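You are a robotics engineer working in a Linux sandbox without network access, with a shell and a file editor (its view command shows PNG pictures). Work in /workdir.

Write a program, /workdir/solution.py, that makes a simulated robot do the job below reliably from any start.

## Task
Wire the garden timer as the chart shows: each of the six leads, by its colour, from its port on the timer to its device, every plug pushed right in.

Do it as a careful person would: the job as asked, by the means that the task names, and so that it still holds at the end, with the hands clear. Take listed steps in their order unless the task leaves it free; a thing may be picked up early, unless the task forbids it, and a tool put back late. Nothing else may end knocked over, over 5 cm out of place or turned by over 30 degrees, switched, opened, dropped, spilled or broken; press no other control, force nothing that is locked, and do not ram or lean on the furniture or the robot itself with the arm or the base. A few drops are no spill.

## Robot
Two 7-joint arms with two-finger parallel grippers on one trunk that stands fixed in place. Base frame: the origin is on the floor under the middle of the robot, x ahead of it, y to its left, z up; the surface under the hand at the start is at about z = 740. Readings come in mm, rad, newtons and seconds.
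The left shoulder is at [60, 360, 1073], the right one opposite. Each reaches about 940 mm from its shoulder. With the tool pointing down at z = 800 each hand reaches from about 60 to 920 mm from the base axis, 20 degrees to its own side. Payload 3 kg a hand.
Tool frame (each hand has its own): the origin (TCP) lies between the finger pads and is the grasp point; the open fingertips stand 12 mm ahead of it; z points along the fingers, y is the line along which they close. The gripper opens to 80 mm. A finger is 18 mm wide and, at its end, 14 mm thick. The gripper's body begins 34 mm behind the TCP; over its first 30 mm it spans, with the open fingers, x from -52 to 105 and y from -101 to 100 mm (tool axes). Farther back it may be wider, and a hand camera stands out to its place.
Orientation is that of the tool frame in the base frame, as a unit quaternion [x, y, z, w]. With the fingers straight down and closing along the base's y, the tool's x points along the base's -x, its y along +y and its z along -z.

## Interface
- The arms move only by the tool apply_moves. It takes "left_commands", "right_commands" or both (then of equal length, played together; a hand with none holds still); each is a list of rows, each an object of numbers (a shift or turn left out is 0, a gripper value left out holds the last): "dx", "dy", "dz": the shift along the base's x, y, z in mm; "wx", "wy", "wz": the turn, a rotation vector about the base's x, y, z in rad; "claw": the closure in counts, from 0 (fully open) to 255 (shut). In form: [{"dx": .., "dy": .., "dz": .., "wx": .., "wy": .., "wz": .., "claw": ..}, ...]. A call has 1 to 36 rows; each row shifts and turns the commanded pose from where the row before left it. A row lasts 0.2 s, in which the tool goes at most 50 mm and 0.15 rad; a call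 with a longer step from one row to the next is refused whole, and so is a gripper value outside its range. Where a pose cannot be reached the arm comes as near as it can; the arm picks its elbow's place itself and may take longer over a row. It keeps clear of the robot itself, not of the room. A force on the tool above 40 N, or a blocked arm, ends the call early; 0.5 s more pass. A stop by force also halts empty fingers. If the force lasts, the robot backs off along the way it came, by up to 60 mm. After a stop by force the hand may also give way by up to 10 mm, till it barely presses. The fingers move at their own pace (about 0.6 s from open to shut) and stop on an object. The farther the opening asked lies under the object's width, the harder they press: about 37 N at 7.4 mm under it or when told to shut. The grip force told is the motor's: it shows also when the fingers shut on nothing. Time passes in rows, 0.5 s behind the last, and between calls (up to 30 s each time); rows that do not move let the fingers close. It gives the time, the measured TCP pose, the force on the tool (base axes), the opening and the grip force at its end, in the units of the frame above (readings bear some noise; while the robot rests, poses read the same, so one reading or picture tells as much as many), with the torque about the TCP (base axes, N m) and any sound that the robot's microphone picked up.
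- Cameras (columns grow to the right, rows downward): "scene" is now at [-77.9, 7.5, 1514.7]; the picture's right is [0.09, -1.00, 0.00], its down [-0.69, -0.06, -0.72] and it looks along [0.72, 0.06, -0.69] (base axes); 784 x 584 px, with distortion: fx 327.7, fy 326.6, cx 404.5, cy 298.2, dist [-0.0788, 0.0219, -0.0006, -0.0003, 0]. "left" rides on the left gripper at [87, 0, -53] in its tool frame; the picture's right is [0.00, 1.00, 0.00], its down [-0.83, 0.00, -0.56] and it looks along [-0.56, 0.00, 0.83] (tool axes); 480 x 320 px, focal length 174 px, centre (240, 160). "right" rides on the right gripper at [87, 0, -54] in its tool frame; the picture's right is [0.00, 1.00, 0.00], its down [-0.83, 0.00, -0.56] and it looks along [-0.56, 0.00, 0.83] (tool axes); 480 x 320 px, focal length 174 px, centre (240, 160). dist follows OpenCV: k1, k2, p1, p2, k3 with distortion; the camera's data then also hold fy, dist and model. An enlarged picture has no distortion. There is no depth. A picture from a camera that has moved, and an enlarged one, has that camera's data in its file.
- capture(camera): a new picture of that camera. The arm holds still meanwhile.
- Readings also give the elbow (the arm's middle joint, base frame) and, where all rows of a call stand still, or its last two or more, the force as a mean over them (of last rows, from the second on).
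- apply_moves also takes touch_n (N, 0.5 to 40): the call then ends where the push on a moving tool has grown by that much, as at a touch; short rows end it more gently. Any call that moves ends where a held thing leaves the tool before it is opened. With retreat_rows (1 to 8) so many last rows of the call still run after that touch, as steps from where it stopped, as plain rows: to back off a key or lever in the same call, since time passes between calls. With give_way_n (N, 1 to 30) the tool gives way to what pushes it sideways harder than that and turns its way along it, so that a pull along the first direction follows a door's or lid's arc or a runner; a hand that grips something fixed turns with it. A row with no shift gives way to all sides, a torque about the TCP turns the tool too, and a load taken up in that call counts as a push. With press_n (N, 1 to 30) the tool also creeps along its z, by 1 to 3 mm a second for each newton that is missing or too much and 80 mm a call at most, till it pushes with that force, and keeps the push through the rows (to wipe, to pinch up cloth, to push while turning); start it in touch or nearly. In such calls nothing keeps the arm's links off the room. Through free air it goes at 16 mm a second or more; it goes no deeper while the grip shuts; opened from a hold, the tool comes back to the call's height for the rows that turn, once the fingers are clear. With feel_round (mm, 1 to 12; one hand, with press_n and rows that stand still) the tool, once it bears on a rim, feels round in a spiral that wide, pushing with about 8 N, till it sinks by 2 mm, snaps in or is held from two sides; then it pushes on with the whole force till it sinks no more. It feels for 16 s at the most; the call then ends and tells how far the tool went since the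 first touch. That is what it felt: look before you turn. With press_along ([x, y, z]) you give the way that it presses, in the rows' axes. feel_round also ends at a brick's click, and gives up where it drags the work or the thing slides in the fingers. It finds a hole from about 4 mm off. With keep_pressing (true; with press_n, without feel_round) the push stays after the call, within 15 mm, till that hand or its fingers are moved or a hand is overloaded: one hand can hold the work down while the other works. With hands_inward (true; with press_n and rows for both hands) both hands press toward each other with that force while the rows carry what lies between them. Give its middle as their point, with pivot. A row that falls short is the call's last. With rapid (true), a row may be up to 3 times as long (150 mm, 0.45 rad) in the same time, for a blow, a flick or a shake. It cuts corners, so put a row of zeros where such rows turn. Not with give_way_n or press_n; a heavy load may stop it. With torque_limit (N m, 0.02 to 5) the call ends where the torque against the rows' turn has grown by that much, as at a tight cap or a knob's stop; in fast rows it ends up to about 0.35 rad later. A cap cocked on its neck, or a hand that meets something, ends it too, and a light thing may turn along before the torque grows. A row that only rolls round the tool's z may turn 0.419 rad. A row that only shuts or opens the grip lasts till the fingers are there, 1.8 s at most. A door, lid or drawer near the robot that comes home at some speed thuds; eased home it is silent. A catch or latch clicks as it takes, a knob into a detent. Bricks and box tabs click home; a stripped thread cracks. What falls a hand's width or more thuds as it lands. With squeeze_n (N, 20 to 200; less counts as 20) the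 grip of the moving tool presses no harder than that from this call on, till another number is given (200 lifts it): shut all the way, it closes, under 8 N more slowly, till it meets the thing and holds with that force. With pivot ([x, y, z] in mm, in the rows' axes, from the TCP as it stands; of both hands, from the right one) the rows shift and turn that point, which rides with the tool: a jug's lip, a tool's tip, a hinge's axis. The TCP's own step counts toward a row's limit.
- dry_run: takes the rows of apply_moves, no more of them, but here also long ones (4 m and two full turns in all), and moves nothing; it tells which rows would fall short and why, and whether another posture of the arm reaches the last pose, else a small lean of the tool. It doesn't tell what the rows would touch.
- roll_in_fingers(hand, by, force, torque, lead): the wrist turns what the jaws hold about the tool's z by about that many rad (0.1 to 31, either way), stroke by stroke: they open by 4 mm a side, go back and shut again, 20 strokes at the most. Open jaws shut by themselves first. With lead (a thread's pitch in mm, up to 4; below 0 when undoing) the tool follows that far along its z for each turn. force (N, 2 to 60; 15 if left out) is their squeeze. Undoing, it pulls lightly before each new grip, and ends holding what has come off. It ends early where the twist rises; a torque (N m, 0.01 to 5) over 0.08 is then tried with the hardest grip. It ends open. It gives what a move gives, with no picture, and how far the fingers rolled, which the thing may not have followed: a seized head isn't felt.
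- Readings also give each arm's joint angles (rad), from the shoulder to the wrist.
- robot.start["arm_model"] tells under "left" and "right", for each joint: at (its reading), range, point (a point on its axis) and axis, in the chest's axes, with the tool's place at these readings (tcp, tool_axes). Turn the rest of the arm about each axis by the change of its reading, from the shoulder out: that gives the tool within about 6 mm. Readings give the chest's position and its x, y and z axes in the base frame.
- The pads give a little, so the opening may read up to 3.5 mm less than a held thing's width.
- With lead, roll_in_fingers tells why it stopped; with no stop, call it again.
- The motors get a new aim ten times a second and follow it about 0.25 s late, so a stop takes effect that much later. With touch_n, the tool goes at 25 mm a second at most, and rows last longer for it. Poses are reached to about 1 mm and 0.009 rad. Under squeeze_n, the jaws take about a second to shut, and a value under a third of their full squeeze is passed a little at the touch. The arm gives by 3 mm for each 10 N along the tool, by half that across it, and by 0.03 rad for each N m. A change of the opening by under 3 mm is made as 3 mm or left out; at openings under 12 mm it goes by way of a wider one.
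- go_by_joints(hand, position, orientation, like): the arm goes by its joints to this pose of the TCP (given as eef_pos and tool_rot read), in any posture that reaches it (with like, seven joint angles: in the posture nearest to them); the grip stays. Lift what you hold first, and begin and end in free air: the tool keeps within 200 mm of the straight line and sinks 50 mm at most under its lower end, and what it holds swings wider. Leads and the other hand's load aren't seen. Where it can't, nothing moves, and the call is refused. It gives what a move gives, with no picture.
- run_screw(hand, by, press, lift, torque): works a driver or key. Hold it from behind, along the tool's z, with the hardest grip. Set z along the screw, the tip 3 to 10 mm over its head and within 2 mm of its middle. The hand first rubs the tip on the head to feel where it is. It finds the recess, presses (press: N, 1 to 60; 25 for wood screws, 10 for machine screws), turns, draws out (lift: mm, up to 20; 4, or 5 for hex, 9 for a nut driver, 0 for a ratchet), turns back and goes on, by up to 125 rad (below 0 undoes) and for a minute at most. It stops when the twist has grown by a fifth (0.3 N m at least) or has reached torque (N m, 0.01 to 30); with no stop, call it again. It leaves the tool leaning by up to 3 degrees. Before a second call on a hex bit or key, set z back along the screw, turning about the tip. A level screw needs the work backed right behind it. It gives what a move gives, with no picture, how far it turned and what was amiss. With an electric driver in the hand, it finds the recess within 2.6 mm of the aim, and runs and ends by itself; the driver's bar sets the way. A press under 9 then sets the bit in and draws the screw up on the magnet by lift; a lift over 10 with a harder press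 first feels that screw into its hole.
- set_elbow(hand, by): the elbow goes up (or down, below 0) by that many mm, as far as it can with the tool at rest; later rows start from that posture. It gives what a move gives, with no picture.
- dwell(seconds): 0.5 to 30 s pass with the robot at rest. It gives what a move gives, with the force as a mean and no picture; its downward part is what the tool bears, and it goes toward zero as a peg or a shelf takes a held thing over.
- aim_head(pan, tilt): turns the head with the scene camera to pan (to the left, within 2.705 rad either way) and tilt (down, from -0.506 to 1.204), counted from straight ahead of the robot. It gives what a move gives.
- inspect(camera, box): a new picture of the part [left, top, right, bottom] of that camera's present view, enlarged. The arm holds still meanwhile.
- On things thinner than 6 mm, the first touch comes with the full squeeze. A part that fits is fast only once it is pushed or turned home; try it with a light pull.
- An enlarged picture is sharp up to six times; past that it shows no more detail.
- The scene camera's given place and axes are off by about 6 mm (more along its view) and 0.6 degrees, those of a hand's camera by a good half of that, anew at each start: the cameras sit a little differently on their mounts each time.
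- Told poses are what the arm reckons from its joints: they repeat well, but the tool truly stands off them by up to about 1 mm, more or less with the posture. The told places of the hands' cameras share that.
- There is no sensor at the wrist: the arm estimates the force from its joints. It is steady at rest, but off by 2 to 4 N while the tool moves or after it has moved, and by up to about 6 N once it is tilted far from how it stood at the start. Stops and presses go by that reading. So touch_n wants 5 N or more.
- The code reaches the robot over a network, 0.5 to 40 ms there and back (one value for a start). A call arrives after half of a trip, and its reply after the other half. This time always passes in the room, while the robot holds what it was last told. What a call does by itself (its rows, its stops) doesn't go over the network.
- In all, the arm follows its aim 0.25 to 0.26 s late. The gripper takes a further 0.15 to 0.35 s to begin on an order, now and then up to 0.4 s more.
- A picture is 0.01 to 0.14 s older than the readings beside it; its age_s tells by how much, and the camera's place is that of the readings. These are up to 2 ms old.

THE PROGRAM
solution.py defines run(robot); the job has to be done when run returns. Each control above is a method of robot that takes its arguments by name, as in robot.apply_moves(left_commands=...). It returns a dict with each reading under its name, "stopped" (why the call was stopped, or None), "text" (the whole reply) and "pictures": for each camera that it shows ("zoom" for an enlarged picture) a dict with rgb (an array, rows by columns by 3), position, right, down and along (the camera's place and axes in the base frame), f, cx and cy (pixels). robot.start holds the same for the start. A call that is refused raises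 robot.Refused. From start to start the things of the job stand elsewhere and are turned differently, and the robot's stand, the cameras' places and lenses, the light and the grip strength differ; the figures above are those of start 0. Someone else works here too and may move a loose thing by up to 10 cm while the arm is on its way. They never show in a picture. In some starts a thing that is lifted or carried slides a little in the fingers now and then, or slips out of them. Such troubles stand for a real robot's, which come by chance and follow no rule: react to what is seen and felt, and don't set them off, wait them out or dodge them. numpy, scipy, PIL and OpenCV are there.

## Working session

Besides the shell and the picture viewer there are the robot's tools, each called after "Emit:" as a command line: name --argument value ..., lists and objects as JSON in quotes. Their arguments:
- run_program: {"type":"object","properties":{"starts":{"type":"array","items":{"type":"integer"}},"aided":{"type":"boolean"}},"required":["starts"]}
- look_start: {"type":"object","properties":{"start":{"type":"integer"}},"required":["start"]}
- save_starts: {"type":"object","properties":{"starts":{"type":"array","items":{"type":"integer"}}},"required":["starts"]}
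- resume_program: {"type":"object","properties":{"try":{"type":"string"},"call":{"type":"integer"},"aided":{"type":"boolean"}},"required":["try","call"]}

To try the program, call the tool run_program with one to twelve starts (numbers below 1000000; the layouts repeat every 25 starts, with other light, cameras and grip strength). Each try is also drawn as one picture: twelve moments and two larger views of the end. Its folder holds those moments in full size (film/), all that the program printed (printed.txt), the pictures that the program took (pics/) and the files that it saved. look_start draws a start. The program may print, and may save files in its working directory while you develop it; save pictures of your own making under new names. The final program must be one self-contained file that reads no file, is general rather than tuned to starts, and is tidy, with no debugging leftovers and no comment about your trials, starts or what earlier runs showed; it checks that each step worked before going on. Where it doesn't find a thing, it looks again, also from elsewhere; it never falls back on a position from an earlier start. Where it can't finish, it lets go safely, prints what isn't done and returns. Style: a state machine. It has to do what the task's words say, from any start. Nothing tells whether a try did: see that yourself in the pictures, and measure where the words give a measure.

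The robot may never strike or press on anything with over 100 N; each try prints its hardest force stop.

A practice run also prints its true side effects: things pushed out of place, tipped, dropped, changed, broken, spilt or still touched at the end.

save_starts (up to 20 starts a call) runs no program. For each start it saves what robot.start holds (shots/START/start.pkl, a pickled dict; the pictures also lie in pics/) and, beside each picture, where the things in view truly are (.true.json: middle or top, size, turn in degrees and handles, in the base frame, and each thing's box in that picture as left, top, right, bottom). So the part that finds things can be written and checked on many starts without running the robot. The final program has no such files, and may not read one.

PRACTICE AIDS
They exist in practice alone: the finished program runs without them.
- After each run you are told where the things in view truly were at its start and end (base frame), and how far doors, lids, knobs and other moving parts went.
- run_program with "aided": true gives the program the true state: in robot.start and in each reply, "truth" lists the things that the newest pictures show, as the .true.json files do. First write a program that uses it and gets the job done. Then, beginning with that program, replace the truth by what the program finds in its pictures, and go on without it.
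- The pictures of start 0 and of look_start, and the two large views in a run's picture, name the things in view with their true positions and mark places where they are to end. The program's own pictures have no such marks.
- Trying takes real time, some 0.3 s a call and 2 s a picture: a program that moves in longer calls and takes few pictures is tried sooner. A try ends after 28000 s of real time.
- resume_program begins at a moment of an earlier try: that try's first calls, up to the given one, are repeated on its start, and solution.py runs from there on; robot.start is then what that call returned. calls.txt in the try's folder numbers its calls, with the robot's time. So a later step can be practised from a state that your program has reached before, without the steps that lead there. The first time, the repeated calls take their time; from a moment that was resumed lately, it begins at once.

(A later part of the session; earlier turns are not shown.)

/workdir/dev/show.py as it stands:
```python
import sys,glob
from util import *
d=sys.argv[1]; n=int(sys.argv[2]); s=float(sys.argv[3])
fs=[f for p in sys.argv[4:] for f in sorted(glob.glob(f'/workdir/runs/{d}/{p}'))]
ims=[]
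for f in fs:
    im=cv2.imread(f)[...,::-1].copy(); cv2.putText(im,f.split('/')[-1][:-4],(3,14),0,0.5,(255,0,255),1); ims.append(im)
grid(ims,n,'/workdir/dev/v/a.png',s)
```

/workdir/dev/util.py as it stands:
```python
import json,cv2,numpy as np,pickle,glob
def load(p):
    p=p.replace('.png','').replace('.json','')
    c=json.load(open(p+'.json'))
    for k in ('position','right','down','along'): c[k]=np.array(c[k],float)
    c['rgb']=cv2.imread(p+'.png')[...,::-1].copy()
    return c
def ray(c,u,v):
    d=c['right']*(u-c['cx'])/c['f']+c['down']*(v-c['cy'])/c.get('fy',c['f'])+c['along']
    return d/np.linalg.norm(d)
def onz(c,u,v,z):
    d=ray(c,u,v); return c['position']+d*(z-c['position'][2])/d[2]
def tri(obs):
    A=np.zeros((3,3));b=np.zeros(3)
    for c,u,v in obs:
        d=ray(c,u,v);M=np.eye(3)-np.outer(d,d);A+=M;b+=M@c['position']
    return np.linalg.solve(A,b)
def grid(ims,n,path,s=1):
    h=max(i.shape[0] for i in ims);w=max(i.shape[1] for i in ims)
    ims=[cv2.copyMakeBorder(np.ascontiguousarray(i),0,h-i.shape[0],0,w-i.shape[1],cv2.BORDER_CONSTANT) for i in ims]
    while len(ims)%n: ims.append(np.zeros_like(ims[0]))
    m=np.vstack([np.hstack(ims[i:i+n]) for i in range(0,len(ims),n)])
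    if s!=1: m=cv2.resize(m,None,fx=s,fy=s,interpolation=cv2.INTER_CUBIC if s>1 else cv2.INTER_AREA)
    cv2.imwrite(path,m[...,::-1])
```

```bash
cd /workdir; dev/brief.sh 018_start5 018_start6 018_start3; grep -n stopped runs/018_start3/log.txt
```

```text
== 018_start5

#36 R1 in 0  yellow->ZONE 2 left 0.8/0.7 direct [-207,43,14,-89,16,0] ~0.7d P(-2.5,22)0.99/0.1 H(2.3,30)
#77 R2 in 1 yel54:-2.1 yellow->HEDGE left 3.7/3.7 direct [-144,74,14,-90,22,0] ~6.0d P(0.7,23)0.95/0.5 H(3.6,30)
#118 R3 in 2 yel325:-2.8 red->None left 6.6/1.6 BEND [-156,270,12,-143,0,0] ~1.6B lay_out
#148 R4 in 2 yel54:-3.1 red->ZONE 3 left 2.3/1.5 direct [-108,522,14,5,16,0] ~0.8d P(-1.4,22)0.99/1.0 H(3.6,31)
#192 R5 in 3 yel54:-2.4 red18:-2.5 red->ROSES left 3.5/3.5 RELAY [-68,429,12,65,0,0] ~3.5R lay_down
#221 R6 in 3  red->ROSES right 0.8/0.8 direct [-143,74,14,0,16,0] ~0.8d P(-2.0,24)0.99/-1.5 H(4.1,32)
#263 R7 in 4 yel325:-1.8 red-247:-2.2 black->None right 8.2/3.2 BEND [-57,-273,14,4,16,0] ~3.0B lay_out
#294 R8 in 4  black->None right 12.0/2.0 BEND [-234,-504,12,-33,0,0] ~1.9B lay_out
#325 R9 in 4 yel325:-2.6 black->24 V right 2.3/0.8 direct [-90,-475,14,-29,16,0] ~0.8d P(-1.1,26)0.15/4.4 H(5.1,32)
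#369 R10 in 5 bla-169:-2.0 black->POWER right 0.7/0.7 direct [-195,-468,14,-49,16,0] ~0.7d P(-2.4,23)0.38/0.1 H(4.8,31)
#413 R11 in 6 yel325:-1.2 bla-90:-3.4 bla-169:-2.9 blue->ZONE 4 right 1.7/1.3 direct [-169,-237,14,96,16,0] ~1.3d lay_down
#442 R12 in 6 yel325:-2.4 bla-90:-2.2 bla-169:-1.7 white->None left 6.9/1.9 BEND [-85,398,12,-0,0,0] ~1.7B lay_out
#473 R13 in 6  blue->ZONE 4 right 0.9/0.7 direct [-167,-127,14,97,16,0] ~0.7d P(-1.8,24)0.97/1.2 H(3.7,32)
#519 R14 in 7 blu-18:0.72/-2.4 white->RAIN left 1.4/0.7 direct [-89,364,34,-157,9,0] !approach:the white plug isn't seen where it was
#542 R15 in 7  white->RAIN left 6.9/1.2 direct [-90,361,13,-159,8,0] ~0.8d P(-4.1,23)0.64/-0.3 H(3.5,31)
#586 R16 in 8 whi-54:-2.5 white->SENSOR left 14.8/8.8 CABLE [-116,148,54,68,0,0] ~9.5C lay_out
#616 R17 in 8  blue->BEANS right 3.2/3.2 RELAY [-223,-150,14,64,16,0] ~3.2R lay_down
#645 R18 in 8  blue->BEANS left 4.4/4.4 direct [-181,-134,14,29,16,0] ~0.8d P(-2.6,24)0.97/0.8 H(2.1,31)
#690 R19 in 9 blu169:-2.9 white->SENSOR left 11.0/5.0 CABLE [-236,13,16,28,0,0] ~4.4C lay_out
#722 R20 in 9  white->SENSOR right 11.4/11.4 direct [-136,-111,14,-76,0,7] ~9.2d !take:the fingers met something beside the white lead
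#748 R21 in 9  white->SENSOR right 11.7/7.7 direct [-136,-114,14,-76,0,7] ~8.7d !take:the fingers met something beside the white lead
#774 R22 in 9 whi-54:-3.2 white->SENSOR right 13.3/7.3 CABLE [-153,-65,12,-34,0,0] ~5.0C lay_out
#804 R23 in 9  white->SENSOR right 16.6/8.1 CABLE [-252,5,12,108,0,0] ~6.5C haul_in
#834 R24 in 9  white->SENSOR right 13.3/7.3 CABLE [-93,-103,41,23,0,0] ~5.8C lay_out !lay_out:the white lead was held up
#865 !!! an arm  !survey:an arm was held up on its way slip_free
#869 R26 in 9  white->SENSOR right 12.2/6.2 CABLE [-183,-104,23,63,0,0] ~7.7C lay_out !lay_out:the white lead was held up
#900 R27 in 9 whi-54:0.36/2.6 green->None right 6.8/1.8 BEND [-115,-363,12,180,0,0] ~1.9B lay_out
#932 R28 in 9 whi-54:0.37/1.7 green->ZONE 1 right 2.7/0.8 direct [-85,-464,14,-28,16,0] ~0.8d P(-2.8,26)0.97/-2.6 H(6.2,31)
#979 R29 in 10 gre90:-2.8 whi-54:0.53/-3.0 green->LAWN right 3.2/3.2 RELAY [-147,-293,14,-78,16,0] ~3.2R lay_down
#1009 R30 in 10 whi-54:0.82/-1.8 green->LAWN left 0.9/0.9 direct [-199,-212,14,-75,16,0] ~0.9d P(-2.1,26)0.99/-0.1 H(4.8,32)
#1056 R31 in 11 gre247:-2.2 blu169:-1.8 red18:-1.6 whi-54:-2.8 white->SENSOR right 11.5/5.5 CABLE [-203,-94,23,27,0,0] ~4.5C lay_out !lay_out:the white lead was held up
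#1087 R32 in 11 blu169:-2.7 whi-54:0.66/-1.5 white->SENSOR right 12.3/6.3 CABLE [-242,-116,23,-72,0,0] ~9.2C lay_out
#1118 R33 in 11  white->SENSOR left 11.4/5.4 CABLE [-243,-74,12,-85,0,0] ~6.7C lay_out
#1149 R34 in 11 whi-54:-2.5 white->SENSOR right 11.4/5.4 CABLE [-245,-74,12,-47,0,0] ~11.5C !take:the fingers stand 0.0 mm apart on the white lead
#1176 R35 in 11  white->SENSOR right 13.5/7.5 CABLE [-215,-102,28,22,0,0] ~5.8C lay_out !lay_out:the white lead was held up
#1207 R36 in 11 whi-54:0.43/0.0 white->SENSOR right 7.4/7.4 direct [-117,-126,33,156,8,0] !approach:the white plug isn't seen where it was
#1230 R37 in 11 whi-54:0.51/-0.7 white->SENSOR right 12.1/8.1 direct [-117,-126,33,157,8,0] !approach:the white plug isn't seen where it was
#1253 R38 in 11 whi-54:0.42/1.0 white->SENSOR right 15.8/7.8 direct [-117,-126,32,157,8,0] !approach:the white plug isn't seen where it was
#1276 R39 in 11 whi-54:0.58/-1.0 white->SENSOR left 18.9/10.4 CABLE [-155,-161,27,-120,0,0] ~8.5C haul_in
#1306 R40 in 11 whi-54:-2.4 white->SENSOR right 14.0/14.0 direct [-99,-133,15,-51,8,7] ~10.4d !take:the fingers met something beside the white lead
#1332 R41 in 11  white->SENSOR right 12.1/8.1 direct [-97,-133,15,-51,8,7] ~5.7d !take:the fingers met something beside the white lead
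#1358 R42 in 11  white->SENSOR right 9.7/3.7 CABLE [-201,-147,12,38,0,0] ~3.5C lay_out
#1389 R43 in 11  white->SENSOR right 2.8/2.8 direct [-128,-192,14,-77,22,0] ~1.2d P(2.8,25)0.00/3.0 H(4.1,31)
#1432 R44 in 12 whi-325:2.4 yellow->ZONE 2 left 0.0/0.0 direct [-46,54,52,0,16,0] reach_tail H(4.6,31)
#1456 R45 in 12 
== 018_start6

#36 R1 in 0  red->None left 6.9/1.9 BEND [-72,367,12,10,0,0] ~1.8B lay_out
#63 R2 in 0  yellow->ZONE 2 left 0.8/0.7 direct [-210,89,14,-75,16,0] ~0.7d P(-1.9,24)0.99/0.1 H(5.0,32)
#103 R3 in 1 yel54:0.77/-1.6 red->ZONE 3 right 5.3/3.9 direct [-141,267,16,116,0,-12] ~7.0R lay_down
#129 R4 in 1 yel54:0.88/-4.0 yellow->HEDGE left 5.6/5.6 direct [-173,164,14,13,16,0] ~1.5d P(-0.9,23)1.00/0.6 H(5.0,32)
#169 R5 in 2 yel325:-2.5 red->ZONE 3 right 11.0/0.8 direct [-186,121,14,95,16,0] ~0.8d P(-1.7,26)0.99/-0.3 H(4.1,30)
#212 R6 in 3 yel54:-1.6 red18:0.86/-2.1 red->ROSES right 8.7/8.7 direct [-127,169,14,114,16,0] ~5.3d P(-2.0,22)0.98/0.3 H(3.2,30)
#255 R7 in 4 yel54:0.59/-0.5 red-247:-2.2 blue->ZONE 4 right 0.9/0.7 direct [-170,-167,14,85,16,0] ~0.7d P(-1.5,25)0.97/1.6 H(1.9,32)
#299 R8 in 5 yel54:0.52/3.7 blu-18:-2.1 yellow->ZONE 2 left 0.0/0.0 direct [-50,54,52,0,16,0] reach_tail H !press_home:the fingers stand 1.9 mm apart behind ZONE 2
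#317 R9 in 5 yel54:0.89/-1.5 blue->BEANS left 0.8/0.8 direct [-214,-69,14,43,16,0] ~0.8d P(-2.6,22)0.98/0.6 H(0.2,31)
#361 R10 in 6 blu169:-2.7 green->None right 8.1/3.1 BEND [-120,-234,12,89,0,0] ~3.0B lay_out
#393 R11 in 6  green->ZONE 1 right 3.6/2.6 direct [-48,-513,14,6,16,0] ~0.8d P(-2.5,22)0.99/-1.4 H(4.4,31)
#438 R12 in 7 gre90:-2.3 green->LAWN right 3.7/3.7 RELAY [-129,-297,13,-81,8,0] ~3.7R lay_down
#467 R13 in 7  green->LAWN left 1.7/1.7 direct [-133,-129,14,-37,16,0] ~0.9d P(-2.0,27)0.97/-0.9 H(3.7,31)
#513 R14 in 8 gre247:0.74/-3.1 red-247:-1.5 black->None right 6.9/1.9 BEND [-105,-368,12,153,0,0] ~1.9B lay_out
#544 R15 in 8  black->24 V right 2.3/0.8 direct [-78,-464,14,-31,16,0] ~0.8d P(-2.5,21)0.13/5.7 H(3.4,31)
#587 R16 in 9 bla-169:-3.0 black->POWER right 0.8/0.8 direct [-114,-503,14,-65,16,0] ~0.8d P(-2.6,23)0.23/2.5 H(3.9,31)
#634 R17 in 10 bla-90:-2.9 white->None left 6.8/1.8 BEND [-169,332,12,-155,0,0] ~1.8B lay_out
#667 R18 in 10 gre247:0.81/-2.3  !choose:no plug or cable can be gripped
#682 R19 in 10 yel325:0.53/-0.7 gre247:0.6/-3.6 blu169:-1.9  !choose:no plug or cable can be gripped
#698 R20 in 10 yel325:0.86/-2.3 gre247:0.16/-4.0 blu169:0.51/1.9  !choose:no plug or cable can be gripped
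#714 R21 in 10 yel325:0.21/6.4 gre247:0.72/-3.1 blu169:-2.3  !choose:no plug or cable can be gripped
#730 R22 in 10 yel325:0.37/4.9 white->RAIN left 2.4/0.9 direct [-70,276,15,1,20,0] ~0.9d P(-0.0,23)0.70/-0.1 H(1.7,31)
#778 R23 in 11 yel325:0.63/-2.1 whi-54:0.76/-2.4 white->SENSOR left 4.8/4.8 RELAY [-88,342,16,60,0,-12] ~3.8R lay_down
#809 R24 in 11 whi-54:0.56/-1.4 white->SENSOR right 0.8/0.8 direct [-104,39,18,-5,1,0] ~0.8d P(-0.3,24)0.94/3.3 H(4.7,33)
#855 R25 in 12 yel325:0.53/-2.2 whi-54:0.58/-1.0 whi-325:-2.3 white->RAIN right 0.0/0.0 direct [-46,-54,52,0,16,0] reach_tail H(4.8,31)
#878 R26 in 12 yel325:0.38/1.9 yellow->ZONE 2 left 0.0/0.0 direct [-46,54,52,0,16,0] reach_tail H(3.7,31)
#901 R27 in 12 yel325:0.69/-2.0 whi-54:0.56/-0.4 red-247:-2.3 red->ZONE 3 right 0.0/0.0 direct [-46,18,52,0,16,0] reach_tail H(3.9,31)
#924 R28 in 12 whi-54:0.49/0.0 green->LAWN left 0.0/0.0 direct [-46,247,52,0,16,0] reach_tail H(3.7,31)
#947 R29 in 12 yel325:0.37/5.7 gre247:0.86/-2.2 whi-54:0.68/-2.3 blue->BEANS left 0.0/0.0 direct [-46,169,52,0,16,0] reach_tail H(3.7,31)
#970 R30 in 12 yel325:0.59/-2.2 whi-54:0.69/-0.8 white->RAIN right 0.0/0.0 direct [-46,-54,52,0,16,0] reach_tail H(3.5,31)
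#993 R31 in 12 yel325:0.59/-2.3 yel54:0.66/-0.7 blue->ZONE 4 right 0.0/0.0 direct [-46,-18,52,0,16,0] reach_tail H(5.0,32)
#1016 R32 in 12 yel54:0.51/8.1 bla-169:-2.2 yellow->HEDGE left 0.0/0.0 direct [-46,325,52,0,16,0] reach_tail H(4.2,30)
#1039 R33 in 12 yel54:0.72/-0.9 whi-54:0.87/-1.8 
== 018_start3

#36 R1 in 0  green->None right 7.0/2.0 BEND [-70,-398,12,154,0,0] !approach:the fingers have no room at the green lead
#54 R2 in 0  red->None left 6.5/1.5 BEND [-146,338,12,-144,0,0] ~1.5B lay_out
#82 R3 in 0  red->ZONE 3 left 2.6/0.8 direct [-71,473,14,7,16,0] ~0.8d P(-0.9,25)1.00/-0.5 H(3.4,31)
#122 R4 in 1 red18:-2.0 red->ROSES left 5.3/5.3 RELAY [-118,403,14,72,16,0] ~4.7R lay_down
#149 R5 in 1  red->ROSES right 1.4/1.4 direct [-109,141,14,-38,22,0] ~1.0d P(2.0,21)0.93/1.3 H(0.7,34)
#190 R6 in 2 red-247:-1.7 yellow->ZONE 2 left 4.0/0.7 direct [-212,114,14,-59,16,0] ~0.7d P(-1.8,24)0.99/0.2 H(3.3,31)
#233 R7 in 3 yel54:-1.8 yellow->HEDGE left 2.4/2.4 direct [-184,202,14,42,16,0] ~0.8d P(-2.0,23)0.98/-1.9 H(3.0,31)
#274 R8 in 4 yel325:-2.1 blue->None right 7.8/2.8 BEND [-250,-345,12,25,0,0] ~3.1B lay_out
#305 R9 in 4  blue->ZONE 4 right 4.0/2.2 direct [-73,-520,14,36,16,0] ~0.8d P(-2.0,22)0.98/-2.7 H(5.3,31)
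#350 R10 in 5 blu-18:-2.4 blue->BEANS right 3.5/3.5 RELAY [-142,-393,14,-86,16,0] ~3.2R lay_down
#379 R11 in 5  blue->BEANS left 0.9/0.9 direct [-170,-206,14,-48,15,0] ~0.9d P(-1.3,26)1.00/-0.8 H(3.4,31)
#422 R12 in 6 blu169:-2.5 white->None left 7.4/2.4 BEND [-83,419,12,-121,0,0] !approach:the fingers have no room at the white lead
#444 R13 in 6  white->None left 7.6/2.6 BEND [-93,401,12,-108,0,0] ~2.6B lay_out
#475 R14 in 6  white->RAIN left 2.8/0.9 direct [-53,494,14,8,16,0] ~0.8d P(-1.2,24)0.85/1.4 H(4.1,31)
#520 R15 in 7 whi-54:0.73/-3.4 white->SENSOR left 3.3/3.3 RELAY [-137,355,14,69,7,0] ~3.3R lay_down
#550 R16 in 7  white->SENSOR right 1.1/1.1 direct [-190,82,15,18,14,0] ~4.2d P(0.3,24)0.66/5.5 H(4.8,32)
#594 R17 in 8 whi-325:-1.9 black->POWER right 11.0/0.9 direct [-147,-41,14,121,16,0] ~1.3d P(-0.8,24)0.10/1.4 H(5.2,33)
#636 R18 in 9 whi-54:0.88/-2.5 bla-90:-1.3 black->24 V right 2.1/2.1 direct [-99,-43,16,108,0,-12] ~2.4d lay_down
#666 R19 in 9 whi-54:0.74/-3.3 black->24 V right 1.9/1.9 direct [-141,-64,14,76,16,0] ~2.4d lay_down
#696 R20 in 9  black->24 V right 1.2/1.2 direct [-167,-7,14,78,16,0] ~0.8d P(-0.7,23)0.14/1.1 H(4.5,34)
#740 R21 in 10 bla-169:-2.2 green->None right 7.5/2.5 BEND [-50,-398,12,16,0,0] ~2.4B !take:the fingers stand 0.0 mm apart on the green lead
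#768 R22 in 10 whi-325:-2.6 green->None right 7.7/2.7 BEND [-80,-381,13,89,8,0] ~2.7B lay_out
#800 R23 in 10  green->ZONE 1 right 3.2/2.2 direct [-43,-507,14,1,16,0] ~0.8d P(-2.2,25)0.97/-1.7 H(4.3,32)
#848 R24 in 11 gre90:-2.5 green->LAWN right 3.2/3.2 RELAY [-141,-318,14,-74,13,0] ~3.2R lay_down
#879 R25 in 11  green->LAWN left 2.0/2.0 direct [-140,-115,14,-32,16,0] ~0.9d P(-1.9,24)0.98/-3.3 H(4.0,34)
#924 R26 in 12 gre247:-2.8 red-247:-0.8 whi-325:-1.4 red->ROSES right 0.0/0.0 direct [-46,-247,52,0,16,0] reach_tail H(4.3,32)
#947 R27 in 12 whi-325:-2.8 
197:      stopped: stopped in row 16 (right hand): the force on the tool passed its limit at 40 N (the readin
```

View /workdir/runs/018_start5/film.png

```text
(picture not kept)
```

```bash
cd /workdir/dev; python - <<'E'
from util import *
ims=[]
for n in (12,13,14,15,16,17,19,20,22,23,24,26,27,31,36,43):
    im=cv2.imread(f'/workdir/runs/018_start5/top{n:02d}.jpg')[...,::-1].copy()[:,60:860]; im=np.ascontiguousarray(im); cv2.putText(im,str(n),(3,14),0,0.6,(255,0,255),2); ims.append(im)
grid(ims,2,'/workdir/dev/v/a.png',0.8)
E
```

```text
(no output)
```

View /workdir/dev/v/a.png

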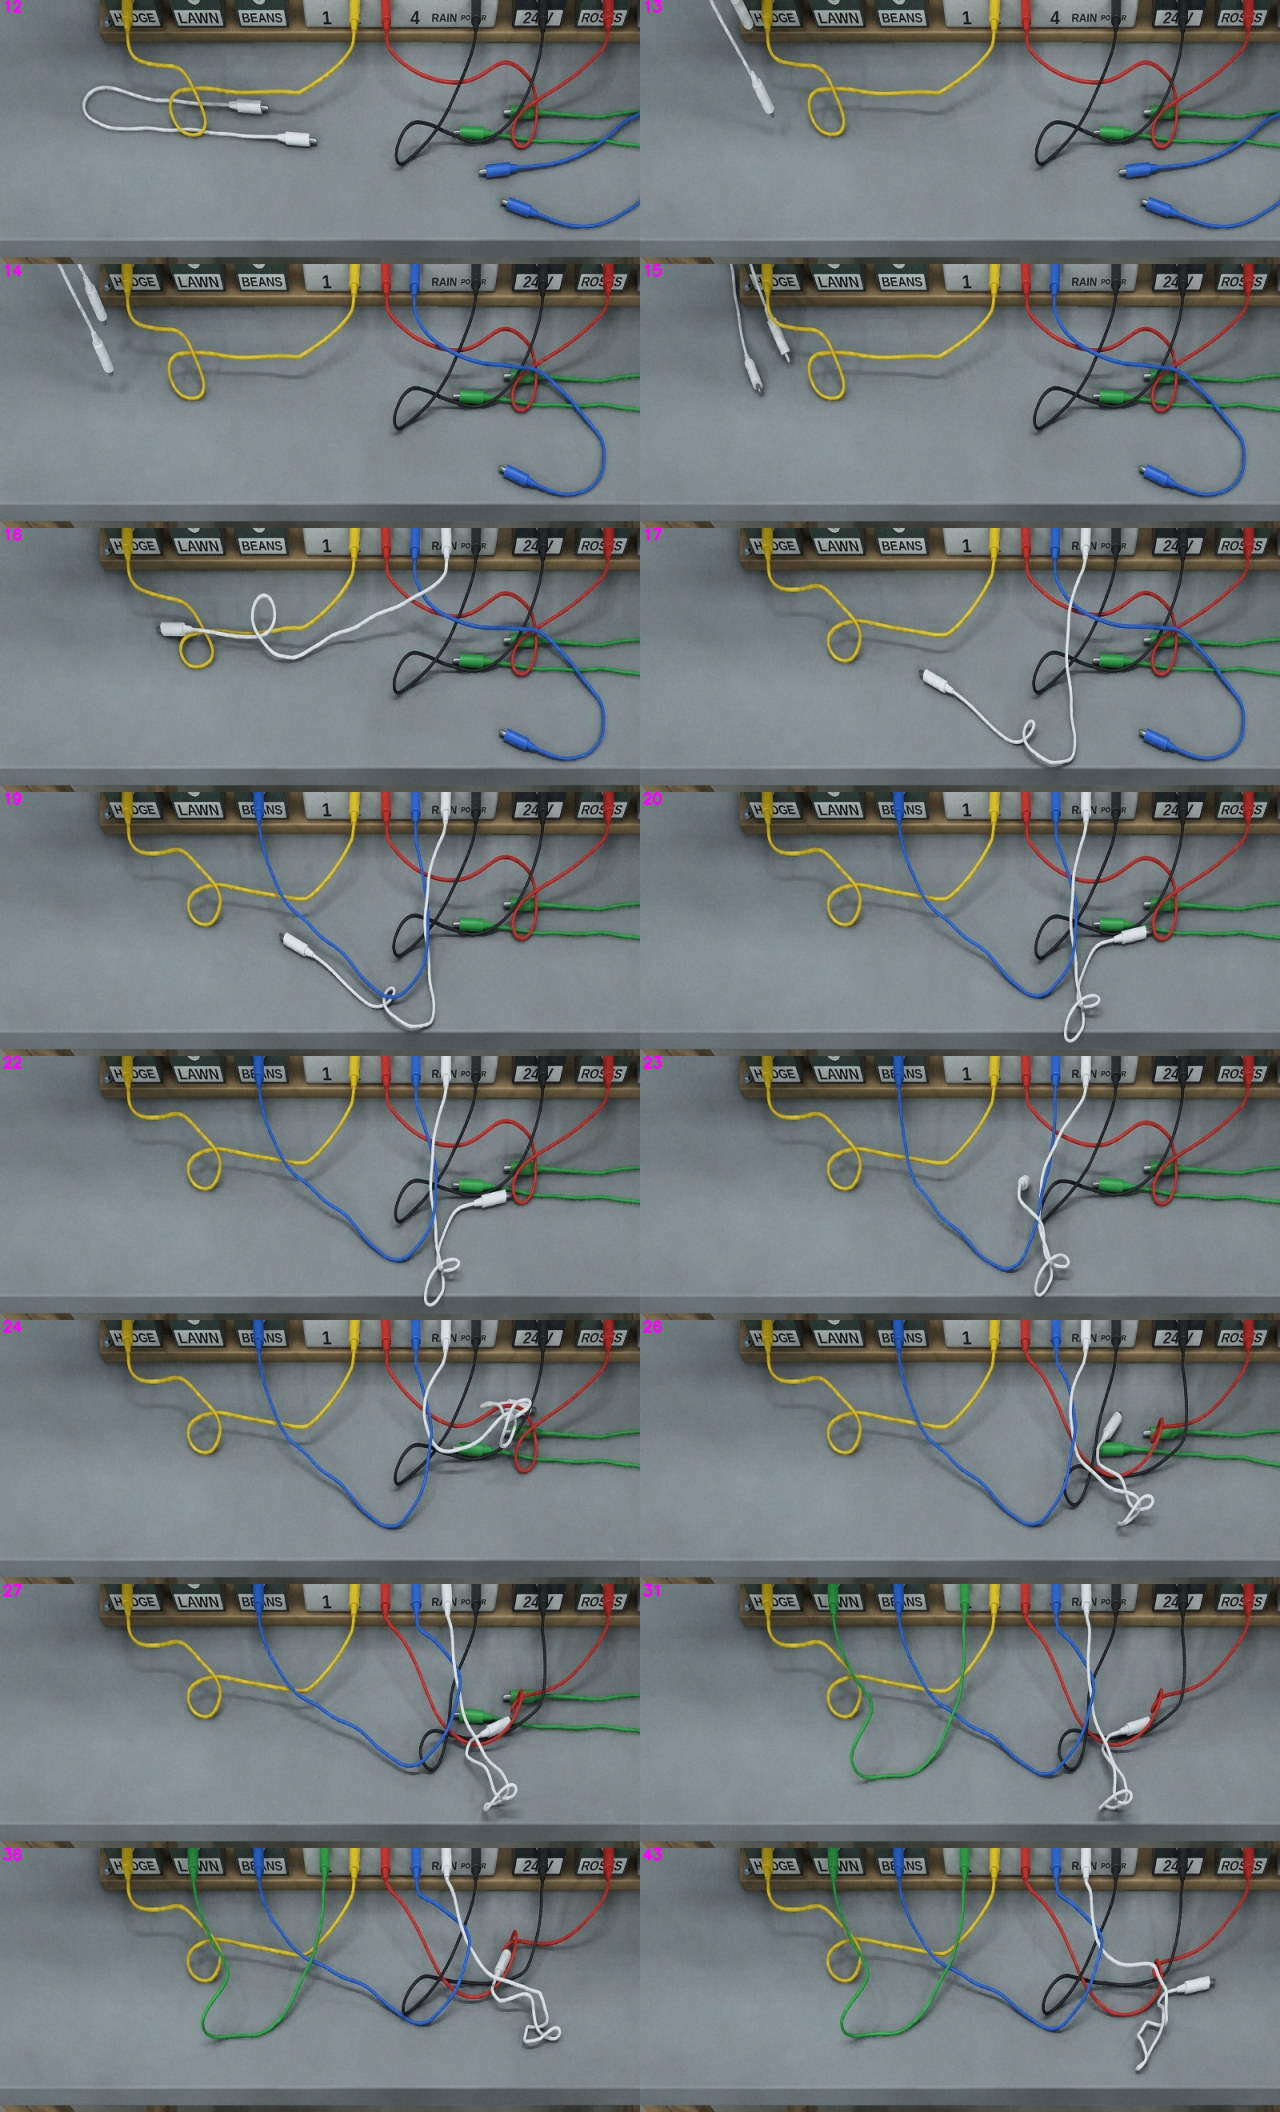

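```bash
cd /workdir/dev; sed -n '/survey R12 /,/survey R14 /p' ../runs/018_start5/log.txt | cut -c1-200; sed -n '/survey R17 /,/survey R19 /p' ../runs/018_start6/log.txt | cut -c1-200; sed -n 190,200p ../runs/018_start3/log.txt | cut -c1-220; python - <<'E'
from util import *
ims=[]
for r,n in (('018_start5',13),('018_start6',18)):
    for p,c,h in pickle.load(open(f'/workdir/runs/{r}/survey{n:02d}.pkl','rb')):
        if c=='left' or (c=='scene' and len(ims)%4==0 and p['rgb'] is not None): ims.append(cv2.resize(p['rgb'],(480,320)))
    ims=ims[:]
print(len(ims))
grid(ims,4,'/workdir/dev/v/a.png',0.8)
E
ls ../runs/018_start5/film ../runs/018_start5/pics | head -40
```

```text
#442 t686 8s survey R12 in 6 yel325:1.00/-2.4 yel54:0.74/-2.5 red18:1.00/-2.5 bla-90:1.00/-2.2 bla-169:1.00/-1.7 red-247:1.00/-2.3 | gre(-122,-89,6 h87 0.72) blu(-215,-148,6 h70 0.99) blu(-168,-122,6 
#456 t686 1s choose white->None left cost 6.9/1.9 BEND [-85.4, 398.7, 12.0, -0.1, 0.0, 0.0] cover gre<bla2,blu2,red2 whi<yel2 
#456 t694 4s approach white->None left cost 8.6/1.7 BEND [-85.4, 399.7, 12.0, -0.1, 0.0, 0.0] 
#462 t702 5s take [-85.6, 399.6, 12.3, -0.2, 0.1, 0.0] gap 2.1 F [0.5, 0.3, -0.9]  
#466 t710 14s draw_out [-120.4, 530.5, 101.6, -0.2, 0.1, 0.0] gap 2.1 F [-0.9, -1.1, 0.2]  
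#467 t741 40s lay_out [-272.5, 500.7, 30.6, 90.1, -0.2, 0.0] gap 2.1 F [1.2, 0.1, 0.9]  
#471 t743 3s let_go  
#473 t747 13s survey R13 in 6 yel325:1.00/-2.3 yel54:0.88/-2.6 red18:1.00/-2.5 bla-90:1.00/-2.6 bla-169:1.00/-2.1 red-247:1.00/-2.2 | gre(-122,-89,6 h87 0.72) blu(-215,-149,6 h70 0.99) blu(-168,-122,6
#487 t747 1s choose blue->ZONE 4 right cost 0.9/0.7 direct [-167.8, -127.5, 14.0, 97.0, 16.0, 0.0] plug [-168.5, -122.3, 6.0] h97 p0 s0.97 cover gre<bla2,blu2,red2 
#487 t756 11s approach blue->ZONE 4 right cost 1.6/0.7 direct [-168.4, -126.1, 13.8, 96.8, 14.0, 0.0] plug [-169.0, -121.5, 7.0] h97 p-2 s1.00 
#493 t765 12s take [-168.4, -125.1, 14.5, 96.4, 14.3, 0.3] gap 10.6 F [-1.1, -0.4, 0.2]  
#497 t768 9s lift [-167.4, -132.9, 79.1, 96.4, 16.4, -0.0] gap 10.6 F [-0.9, 0.8, -2.1]  
#498 t774 19s bring [-103.6, -17.5, 74.8, 0.2, 16.6, -0.0] gap 10.6 F [-1.4, -1.0, 0.1]  
#499 t780 13s aim [-31.9, -18.4, 56.1, 0.3, 16.4, -0.2] gap 10.6 F [-1.7, 1.2, -0.9]  
#501 t792 23s insert [-46.4, -18.1, 53.2, -0.3, 16.3, 0.0] gap 17.7 F [1.5, 1.4, -0.7] (12.4,2) (6.8,4) (3.7,13) (2.2,20) (-0.6,16) (-1.8,20) (-1.8,24) blu-18:0.97/1.2 
#511 t800 15s press_home [-45.0, -16.7, 51.2, -0.1, 16.0, 0.0] gap 5.3 F [-5.4, 1.8, -0.7] (4.9,-2) (4.9,20) (4.6,30) (4.3,30) (3.7,32) 
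#517 t804 4s let_go  
#519 t809 14s survey R14 in 7 yel325:1.00/-2.5 yel54:0.90/-2.3 red18:1.00/-2.2 blu-18:0.72/-2.4 bla-90:1.00/-2.6 bla-169:1.00/-2.1 red-247:1.00/-2.2 | gre(-122,-90,6 h88 0.76) blu(-221,-145,6 h65 1.00
#634 t946 10s survey R17 in 10 yel325:0.83/-2.3 gre247:0.61/-3.0 blu169:0.97/-2.5 gre90:1.00/-2.3 yel54:0.89/-1.6 red18:1.00/-2.3 blu-18:0.97/-1.9 bla-90:1.00/-2.9 bla-169:1.00/-2.8 red-247:0.99/-2.1 
#649 t946 1s choose white->None left cost 6.8/1.8 BEND [-169.5, 332.6, 12.0, -155.0, 0.0, 0.0] cover whi<blu3,gre3,yel2 
#649 t957 6s approach white->None left cost 8.6/1.8 BEND [-170.0, 333.5, 12.0, -155.0, 0.0, 0.0] 
#655 t965 5s take [-169.9, 333.9, 11.2, -155.0, 0.3, -0.1] gap 2.1 F [-1.6, 3.5, -1.8]  
#659 t972 23s draw_out [-199.3, 456.8, 102.0, -155.0, 0.3, -0.1] gap 2.1 F [-2.1, 2.1, -2.2]  
#660 t1006 54s lay_out [-274.1, 505.2, 29.0, -84.2, -0.0, 0.0] gap 2.1 F [-0.3, 2.9, 0.5]  
#665 t1008 4s let_go  
#667 t1012 13s survey R18 in 10 yel325:0.91/-1.9 gre247:0.81/-2.3 blu169:0.99/-2.3 gre90:1.00/-2.3 yel54:0.89/-1.3 red18:1.00/-2.0 blu-18:0.99/-1.7 bla-90:1.00/-2.9 bla-169:1.00/-2.8 red-247:1.00/-2.0
#682 t1012 0s choose  cover  !!! no plug or cable can be gripped
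#682 t1012 0s recover  
#682 t1017 15s survey R19 in 10 yel325:0.53/-0.7 gre247:0.60/-3.6 blu169:0.93/-1.9 gre90:1.00/-2.4 yel54:0.89/-1.5 red18:1.00/-2.4 blu-18:0.95/-2.0 bla-90:1.00/-2.9 bla-169:1.00/-2.6 red-247:1.00/-1.9
#841 t1265 10s press_home [-45.8, 89.5, 52.4, 0.1, 15.5, 5.3] gap 5.3 F [-6.9, 0.9, -1.0] (4.5,1) (4.4,20) (4.3,29) (4.3,32) 
#846 t1268 3s let_go  
#848 t1272 8s survey R24 in 11 yel325:1.00/-2.1 blu169:1.00/-2.4 gre90:1.00/-2.5 yel54:1.00/-1.9 red18:1.00/-2.2 blu-18:1.00/-2.3 whi-54:0.82/-3.3 bla-90:1.00/-1.7 bla-169:1.00/-2.2 red-247:1.00/-1.7 whi-325:0.97/-3.1 | 
#863 t1272 0s choose green->LAWN right cost 3.2/3.2 RELAY [-141.2, -318.9, 14.5, -74.7, 13.8, 0.0] plug [-140.0, -322.9, 9.6] h-75 p-2 s0.86 cover gre<blu1,red1 
#863 t1280 4s approach green->LAWN right cost 6.4/3.2 RELAY [-141.7, -318.7, 13.6, -74.3, 12.2, 0.0] plug [-140.5, -322.8, 7.5] h-74 p-4 s1.00 
#869 t1288 4s take [-140.9, -318.7, 14.6, -74.5, 12.1, -0.0] gap 10.7 F [-1.5, -1.4, -0.8]  
#873 t1292 9s lift [-143.0, -311.6, 79.0, -74.5, 15.9, 0.1] gap 10.7 F [-0.7, 0.3, -1.8]  
      stopped: stopped in row 16 (right hand): the force on the tool passed its limit at 40 N (the readin
#874 t1305 26s lay_down [-137.5, -116.4, 15.4, -30.0, 15.8, 0.0] gap 10.7 F [-1.3, -2.2, 1.0]  
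#877 t1308 2s let_go  
#879 t1310 8s survey R25 in 11 yel325:1.00/-2.1 blu169:1.00/-2.3 gre90:1.00/-2.3 yel54:1.00/-1.8 red18:1.00/-2.0 blu-18:1.00/-2.0 whi-54:0.81/-3.0 bla-90:1.00/-1.5 bla-169:1.00/-2.0 red-247:1.00/-1.6 whi-325:0.99/-2.6 | 
8
../runs/018_start5/film:
00_0s.png
01_51s.png
02_100s.png
03_177s.png
04_293s.png
05_470s.png
06_774s.png
07_975s.png
08_1217s.png
09_1523s.png
10_1902s.png
11_2322s.png

../runs/018_start5/pics:
000_left.json
000_left.png
000_right.json
000_right.png
000_scene.json
000_scene.png
002_zoom.json
002_zoom.png
003_zoom.json
003_zoom.png
004_zoom.json
004_zoom.png
006_zoom.json
006_zoom.png
007_zoom.json
007_zoom.png
008_zoom.json
008_zoom.png
009_zoom.json
009_zoom.png
012_zoom.json
012_zoom.png
013_zoom.json
013_zoom.png
014_zoom.json
```

View /workdir/dev/v/a.png

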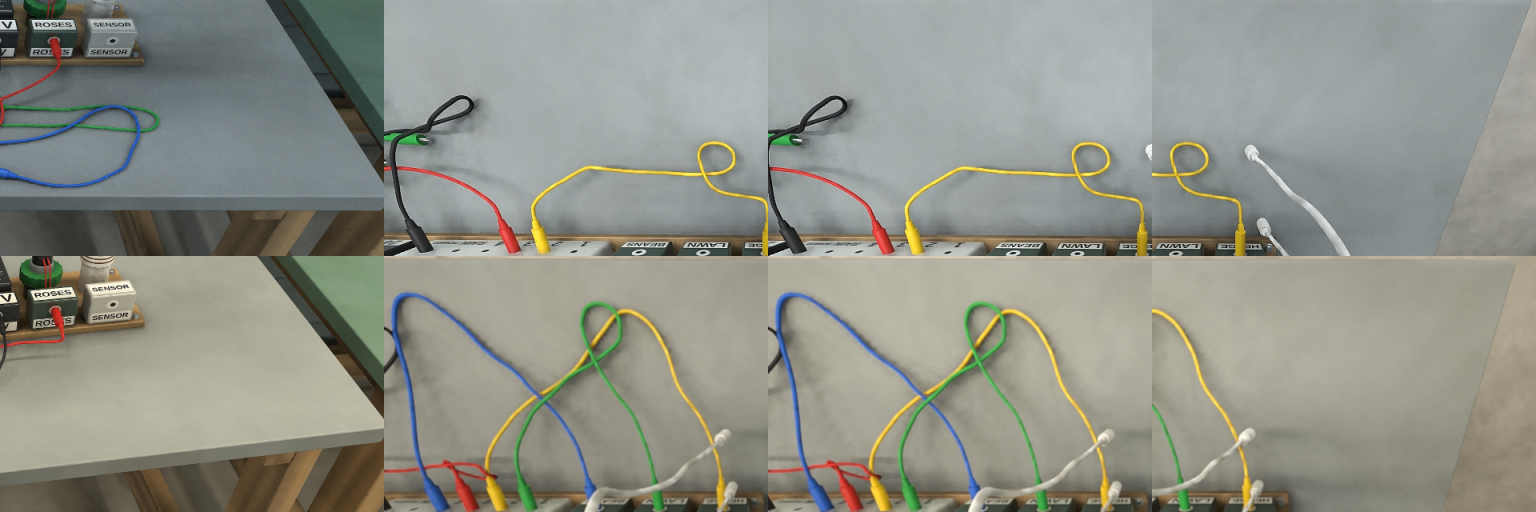

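```bash
cd /workdir/dev; ls ../runs/018_start6/film; python - <<'E'
from util import *
im=cv2.imread('/workdir/runs/018_start5/film/06_774s.png')[...,::-1]; print(im.shape)
h,w=im.shape[:2]
a=cv2.resize(im[int(h*.3):int(h*.75),0:int(w*.35)],None,fx=3,fy=3,interpolation=cv2.INTER_CUBIC)
ims=[a]
for r,n in (('018_start5',13),('018_start6',18)):
    p=pickle.load(open(f'/workdir/runs/{r}/survey{n:02d}.pkl','rb'))[2][0]
    ims.append(p['rgb'])
H=max(i.shape[0] for i in ims)
cv2.imwrite('v/a.png',np.hstack([np.pad(i,((0,H-i.shape[0]),(0,0),(0,0))) for i in ims])[...,::-1])
E
```

```text
00_0s.png
01_35s.png
02_93s.png
03_139s.png
04_209s.png
05_331s.png
06_461s.png
07_711s.png
08_834s.png
09_980s.png
10_1210s.png
11_1372s.png
(400, 640, 3)
```

View /workdir/dev/v/a.png

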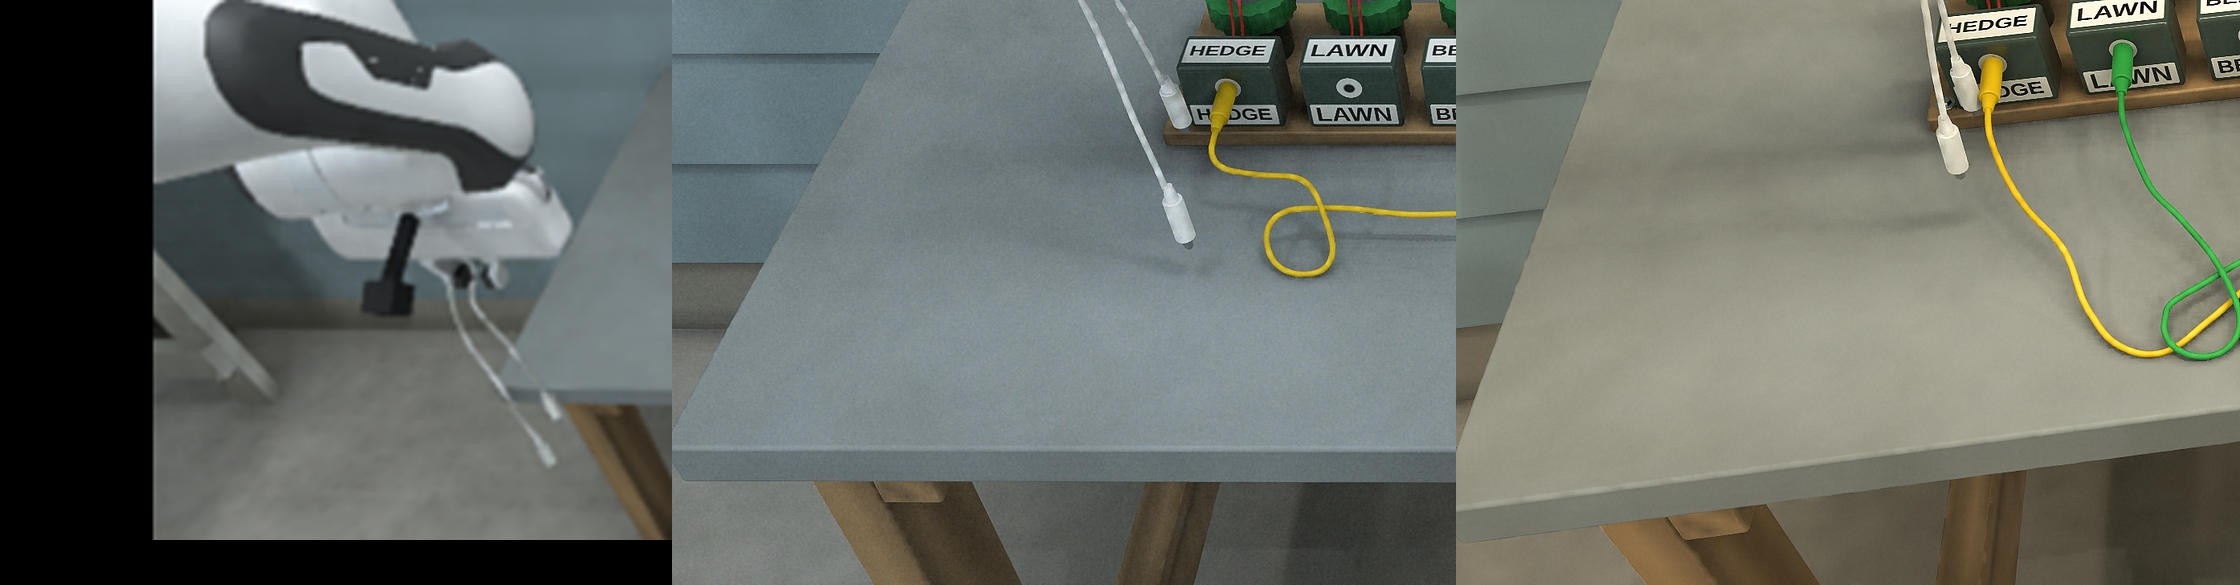

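```bash
cd /workdir/dev; sed -n '/survey R43 /,/survey R45 /p' ../runs/018_start5/log.txt | cut -c1-330; grep -h "lay_out \[" ../runs/01[4-8]*/log.txt | awk '{print $5,$6,$7,$8}' | grep -c . ; grep -h "press_home" ../runs/01[78]*/log.txt | grep -o "([-0-9.]*,[0-9]*) *$" | tr -d '() ' | cut -d, -f1 | sort -n | tr '\n' ' '; python show.py 018_start5 3 1 'insert43*' 'insert15*' 'insert30*'
```

```text
#1389 t2243 19s survey R43 in 11 yel325:1.00/-2.3 gre247:1.00/-2.6 blu169:1.00/-2.5 gre90:1.00/-2.8 yel54:0.97/-2.4 red18:1.00/-1.8 blu-18:1.00/-2.1 whi-54:1.00/-2.2 bla-90:1.00/-2.2 bla-169:1.00/-2.1 red-247:1.00/-2.0 | whi(-128,-196,6 h-77 0.87) 
#1404 t2243 0s choose white->SENSOR right cost 2.8/2.8 direct [-128.4, -192.7, 14.5, -77.1, 22.0, 0.0] plug [-127.7, -196.0, 6.0] h-77 p0 s0.87 cover  
#1404 t2253 6s approach white->SENSOR right cost 4.0/1.2 direct [-130.2, -191.7, 16.5, -78.4, 14.8, 7.0] plug [-128.0, -196.7, 7.4] h-78 p-1 s0.85 
#1410 t2261 6s take [-129.6, -193.4, 17.3, -78.4, 14.8, 7.4] gap 10.3 F [-3.0, 1.0, 1.2]  
#1414 t2265 7s lift [-130.5, -183.8, 80.9, -78.2, 15.9, 0.1] gap 10.3 F [-3.6, 1.8, -2.1]  
#1415 t2272 32s bring [-102.4, -325.0, 75.8, 0.0, 15.7, -0.2] gap 10.3 F [-2.0, 1.2, 0.1]  
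#1416 t2277 16s aim [-31.9, -324.6, 57.5, 0.0, 15.7, -0.1] gap 10.3 F [-3.0, 2.2, 1.7]  
#1418 t2287 13s insert [-45.5, -325.1, 54.5, -0.0, 15.6, 0.2] gap 18.2 F [-1.5, 0.5, 0.9] (12.8,3) (6.5,5) (3.4,15) (2.9,18) (2.8,25) whi-325:0.00/3.0 
#1426 t2293 7s press_home [-45.5, -324.8, 53.5, -0.0, 15.5, 0.2] gap 6.3 F [-5.8, -0.7, 0.6] (4.3,1) (4.0,22) (4.1,31) 
#1430 t2296 2s let_go  
#1432 t2299 11s survey R44 in 12 yel325:1.00/-2.3 gre247:1.00/-2.7 blu169:1.00/-2.1 gre90:1.00/-2.5 yel54:0.94/-2.1 red18:1.00/-1.7 blu-18:1.00/-2.0 whi-54:0.99/-1.7 bla-90:1.00/-2.2 bla-169:1.00/-2.1 red-247:1.00/-2.1 whi-325:1.00/2.4 |  
#1447 t2299 0s choose yellow->ZONE 2 left cost 0.0/0.0 direct [-46.4, 54.0, 52.8, 0.0, 16.0, 0.0] cover  
#1447 t2307 4s reach_tail [-46.8, 53.7, 52.8, 0.1, 16.1, 0.1] gap 17.5 F [1.3, 1.6, 1.4]  
#1449 t2314 14s press_home [-46.0, 53.1, 51.5, -0.1, 15.7, 0.1] gap 4.8 F [-8.4, 0.1, 1.7] (5.4,-1) (5.1,19) (5.2,30) (4.6,31) 
#1454 t2317 4s let_go  
#1456 t2320 12s survey R45 in 12 yel325:0.99/-2.2 gre247:1.00/-2.3 blu169:1.00/-2.3 gre90:1.00/-2.5 yel54:1.00/-1.9 red18:1.00/-2.0 blu-18:1.00/-2.2 whi-54:0.99/-2.2 bla-90:1.00/-2.2 bla-169:1.00/-2.1 red-247:1.00/-2.1 whi-325:1.00/2.5 |  
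73
-1.0 -0.6 -0.5 -0.2 -0.1 -0.1 -0.1 -0.1 0.0 0.0 0.1 0.1 0.1 0.2 0.2 0.2 0.2 0.3 0.3 0.3 0.3 0.3 0.4 0.5 0.5 0.7 1.7 1.9 2.1 2.3 2.6 3.0 3.2 3.2 3.2 3.3 3.3 3.4 3.4 3.4 3.5 3.5 3.6 3.6 3.7 3.7 3.7 3.7 3.7 3.7 3.9 3.9 4.0 4.1 4.1 4.1 4.1 4.2 4.2 4.3 4.3 4.4 4.4 4.5 4.6 4.7 4.8 4.8 4.8 4.8 4.8 4.9 4.9 4.9 5.0 5.0 5.0 5.0 5.1 5.1 5.1 5.2 5.2 5.2 5.3 5.3 5.3 5.6 5.6 5.7 5.7 5.9 6.2 
```

View /workdir/dev/v/a.png

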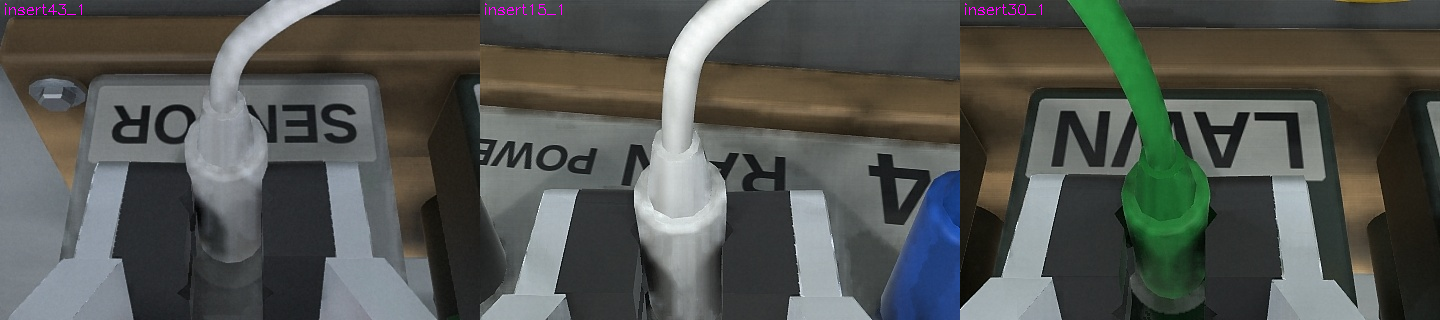

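```bash
cd /workdir/dev; for r in 014_start1 015_start0 015_start2 015_start4 016_start0 017_start0 017_start4 017_start3 018_start3 018_start7; do echo $r; grep -E " insert " ../runs/$r/log.txt | sed -E 's/.*F \[[^]]*\]//' | awk '{s=$0; n=0; for(i=1;i<=NF;i++) if($i ~ /^\(/){last=$i}; split(substr(last,2),a,","); if(a[1]>0.5) print "   ",s}'; done; sed -n '/reach_tail/,+4p' ../runs/017_start4/log.txt | cut -c1-250; grep -B8 -m1 reach_tail ../runs/017_start4/log.txt | cut -c1-250
```

```text
014_start1
015_start0
015_start2
015_start4
016_start0
017_start0
017_start4
017_start3
018_start3
     (12.8,3) (7.0,4) (3.4,15) (2.0,21) red-247:0.93/1.3 
018_start7
#1021 t1575 3s reach_tail [-46.0, -247.0, 52.2, 0.1, 16.0, 0.3] gap 17.5 F [0.5, 0.8, 0.7]  
#1023 t1580 7s press_home [-44.0, -246.7, 52.1, 0.2, 15.9, 0.3] gap 6.0 F [-3.4, 1.1, -0.7] (4.6,-1) (4.3,18) (2.6,31) 
#1027 t1583 2s let_go  
#1029 t1586 7s survey R28 in 12 yel325:1.00/-1.8 gre247:1.00/-2.1 blu169:1.00/-2.2 gre90:1.00/-2.6 yel54:1.00/-2.3 red18:1.00/-2.4 blu-18:0.98/-2.6 whi-54:1.00/-2.8 bla-90:1.00/-1.9 bla-169:1.00/-2.0 red-247:1.00/-1.1 whi-325:1.00/-1.2 |  
#1044 t1586 0s choose  cover  
#982 t1511 7s lift [-185.6, 261.2, 79.5, 57.4, 15.6, 0.1] gap 10.8 F [-1.1, 0.2, -1.2]  
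#983 t1537 56s bring [-103.0, -329.7, 79.3, -0.1, 15.7, 0.0] gap 10.8 F [-1.8, 2.8, -2.3]  
#987 t1542 10s aim [-32.3, -324.3, 55.3, -0.1, 15.7, 0.0] gap 10.8 F [0.7, -0.2, -0.2]  
#989 t1552 11s insert [-46.6, -324.2, 52.4, -0.0, 15.6, 0.0] gap 17.8 F [0.9, -0.0, -0.1] (11.9,-1) (5.7,1) (1.1,7) (-1.8,18) (-1.9,21) whi-325:0.75/3.2 
#997 t1561 9s press_home [-41.6, -325.0, 51.8, -0.2, 15.3, -0.1] gap 6.5 F [-6.7, 1.1, -0.8] (5.1,-0) (5.1,22) (4.0,29) (2.8,29) (1.8,28) (0.3,30) 
#1004 t1564 2s let_go  
#1006 t1567 8s survey R27 in 12 yel325:1.00/-2.1 gre247:1.00/-2.5 blu169:1.00/-2.2 gre90:1.00/-2.6 yel54:1.00/-2.1 red18:1.00/-2.4 blu-18:0.98/-2.5 whi-54:0.99/-3.4 bla-90:1.00/-1.7 bla-169:1.00/-1.7 red-247:1.00/-0.5 whi-325:1.00/-1.0 |  
#1021 t1567 0s choose red->ROSES right cost 0.0/0.0 direct [-46.4, -247.0, 52.8, 0.0, 16.0, 0.0] cover  
#1021 t1575 3s reach_tail [-46.0, -247.0, 52.2, 0.1, 16.0, 0.3] gap 17.5 F [0.5, 0.8, 0.7]  grep: ../runs/016_start0/log.txt: No such file or directory
```

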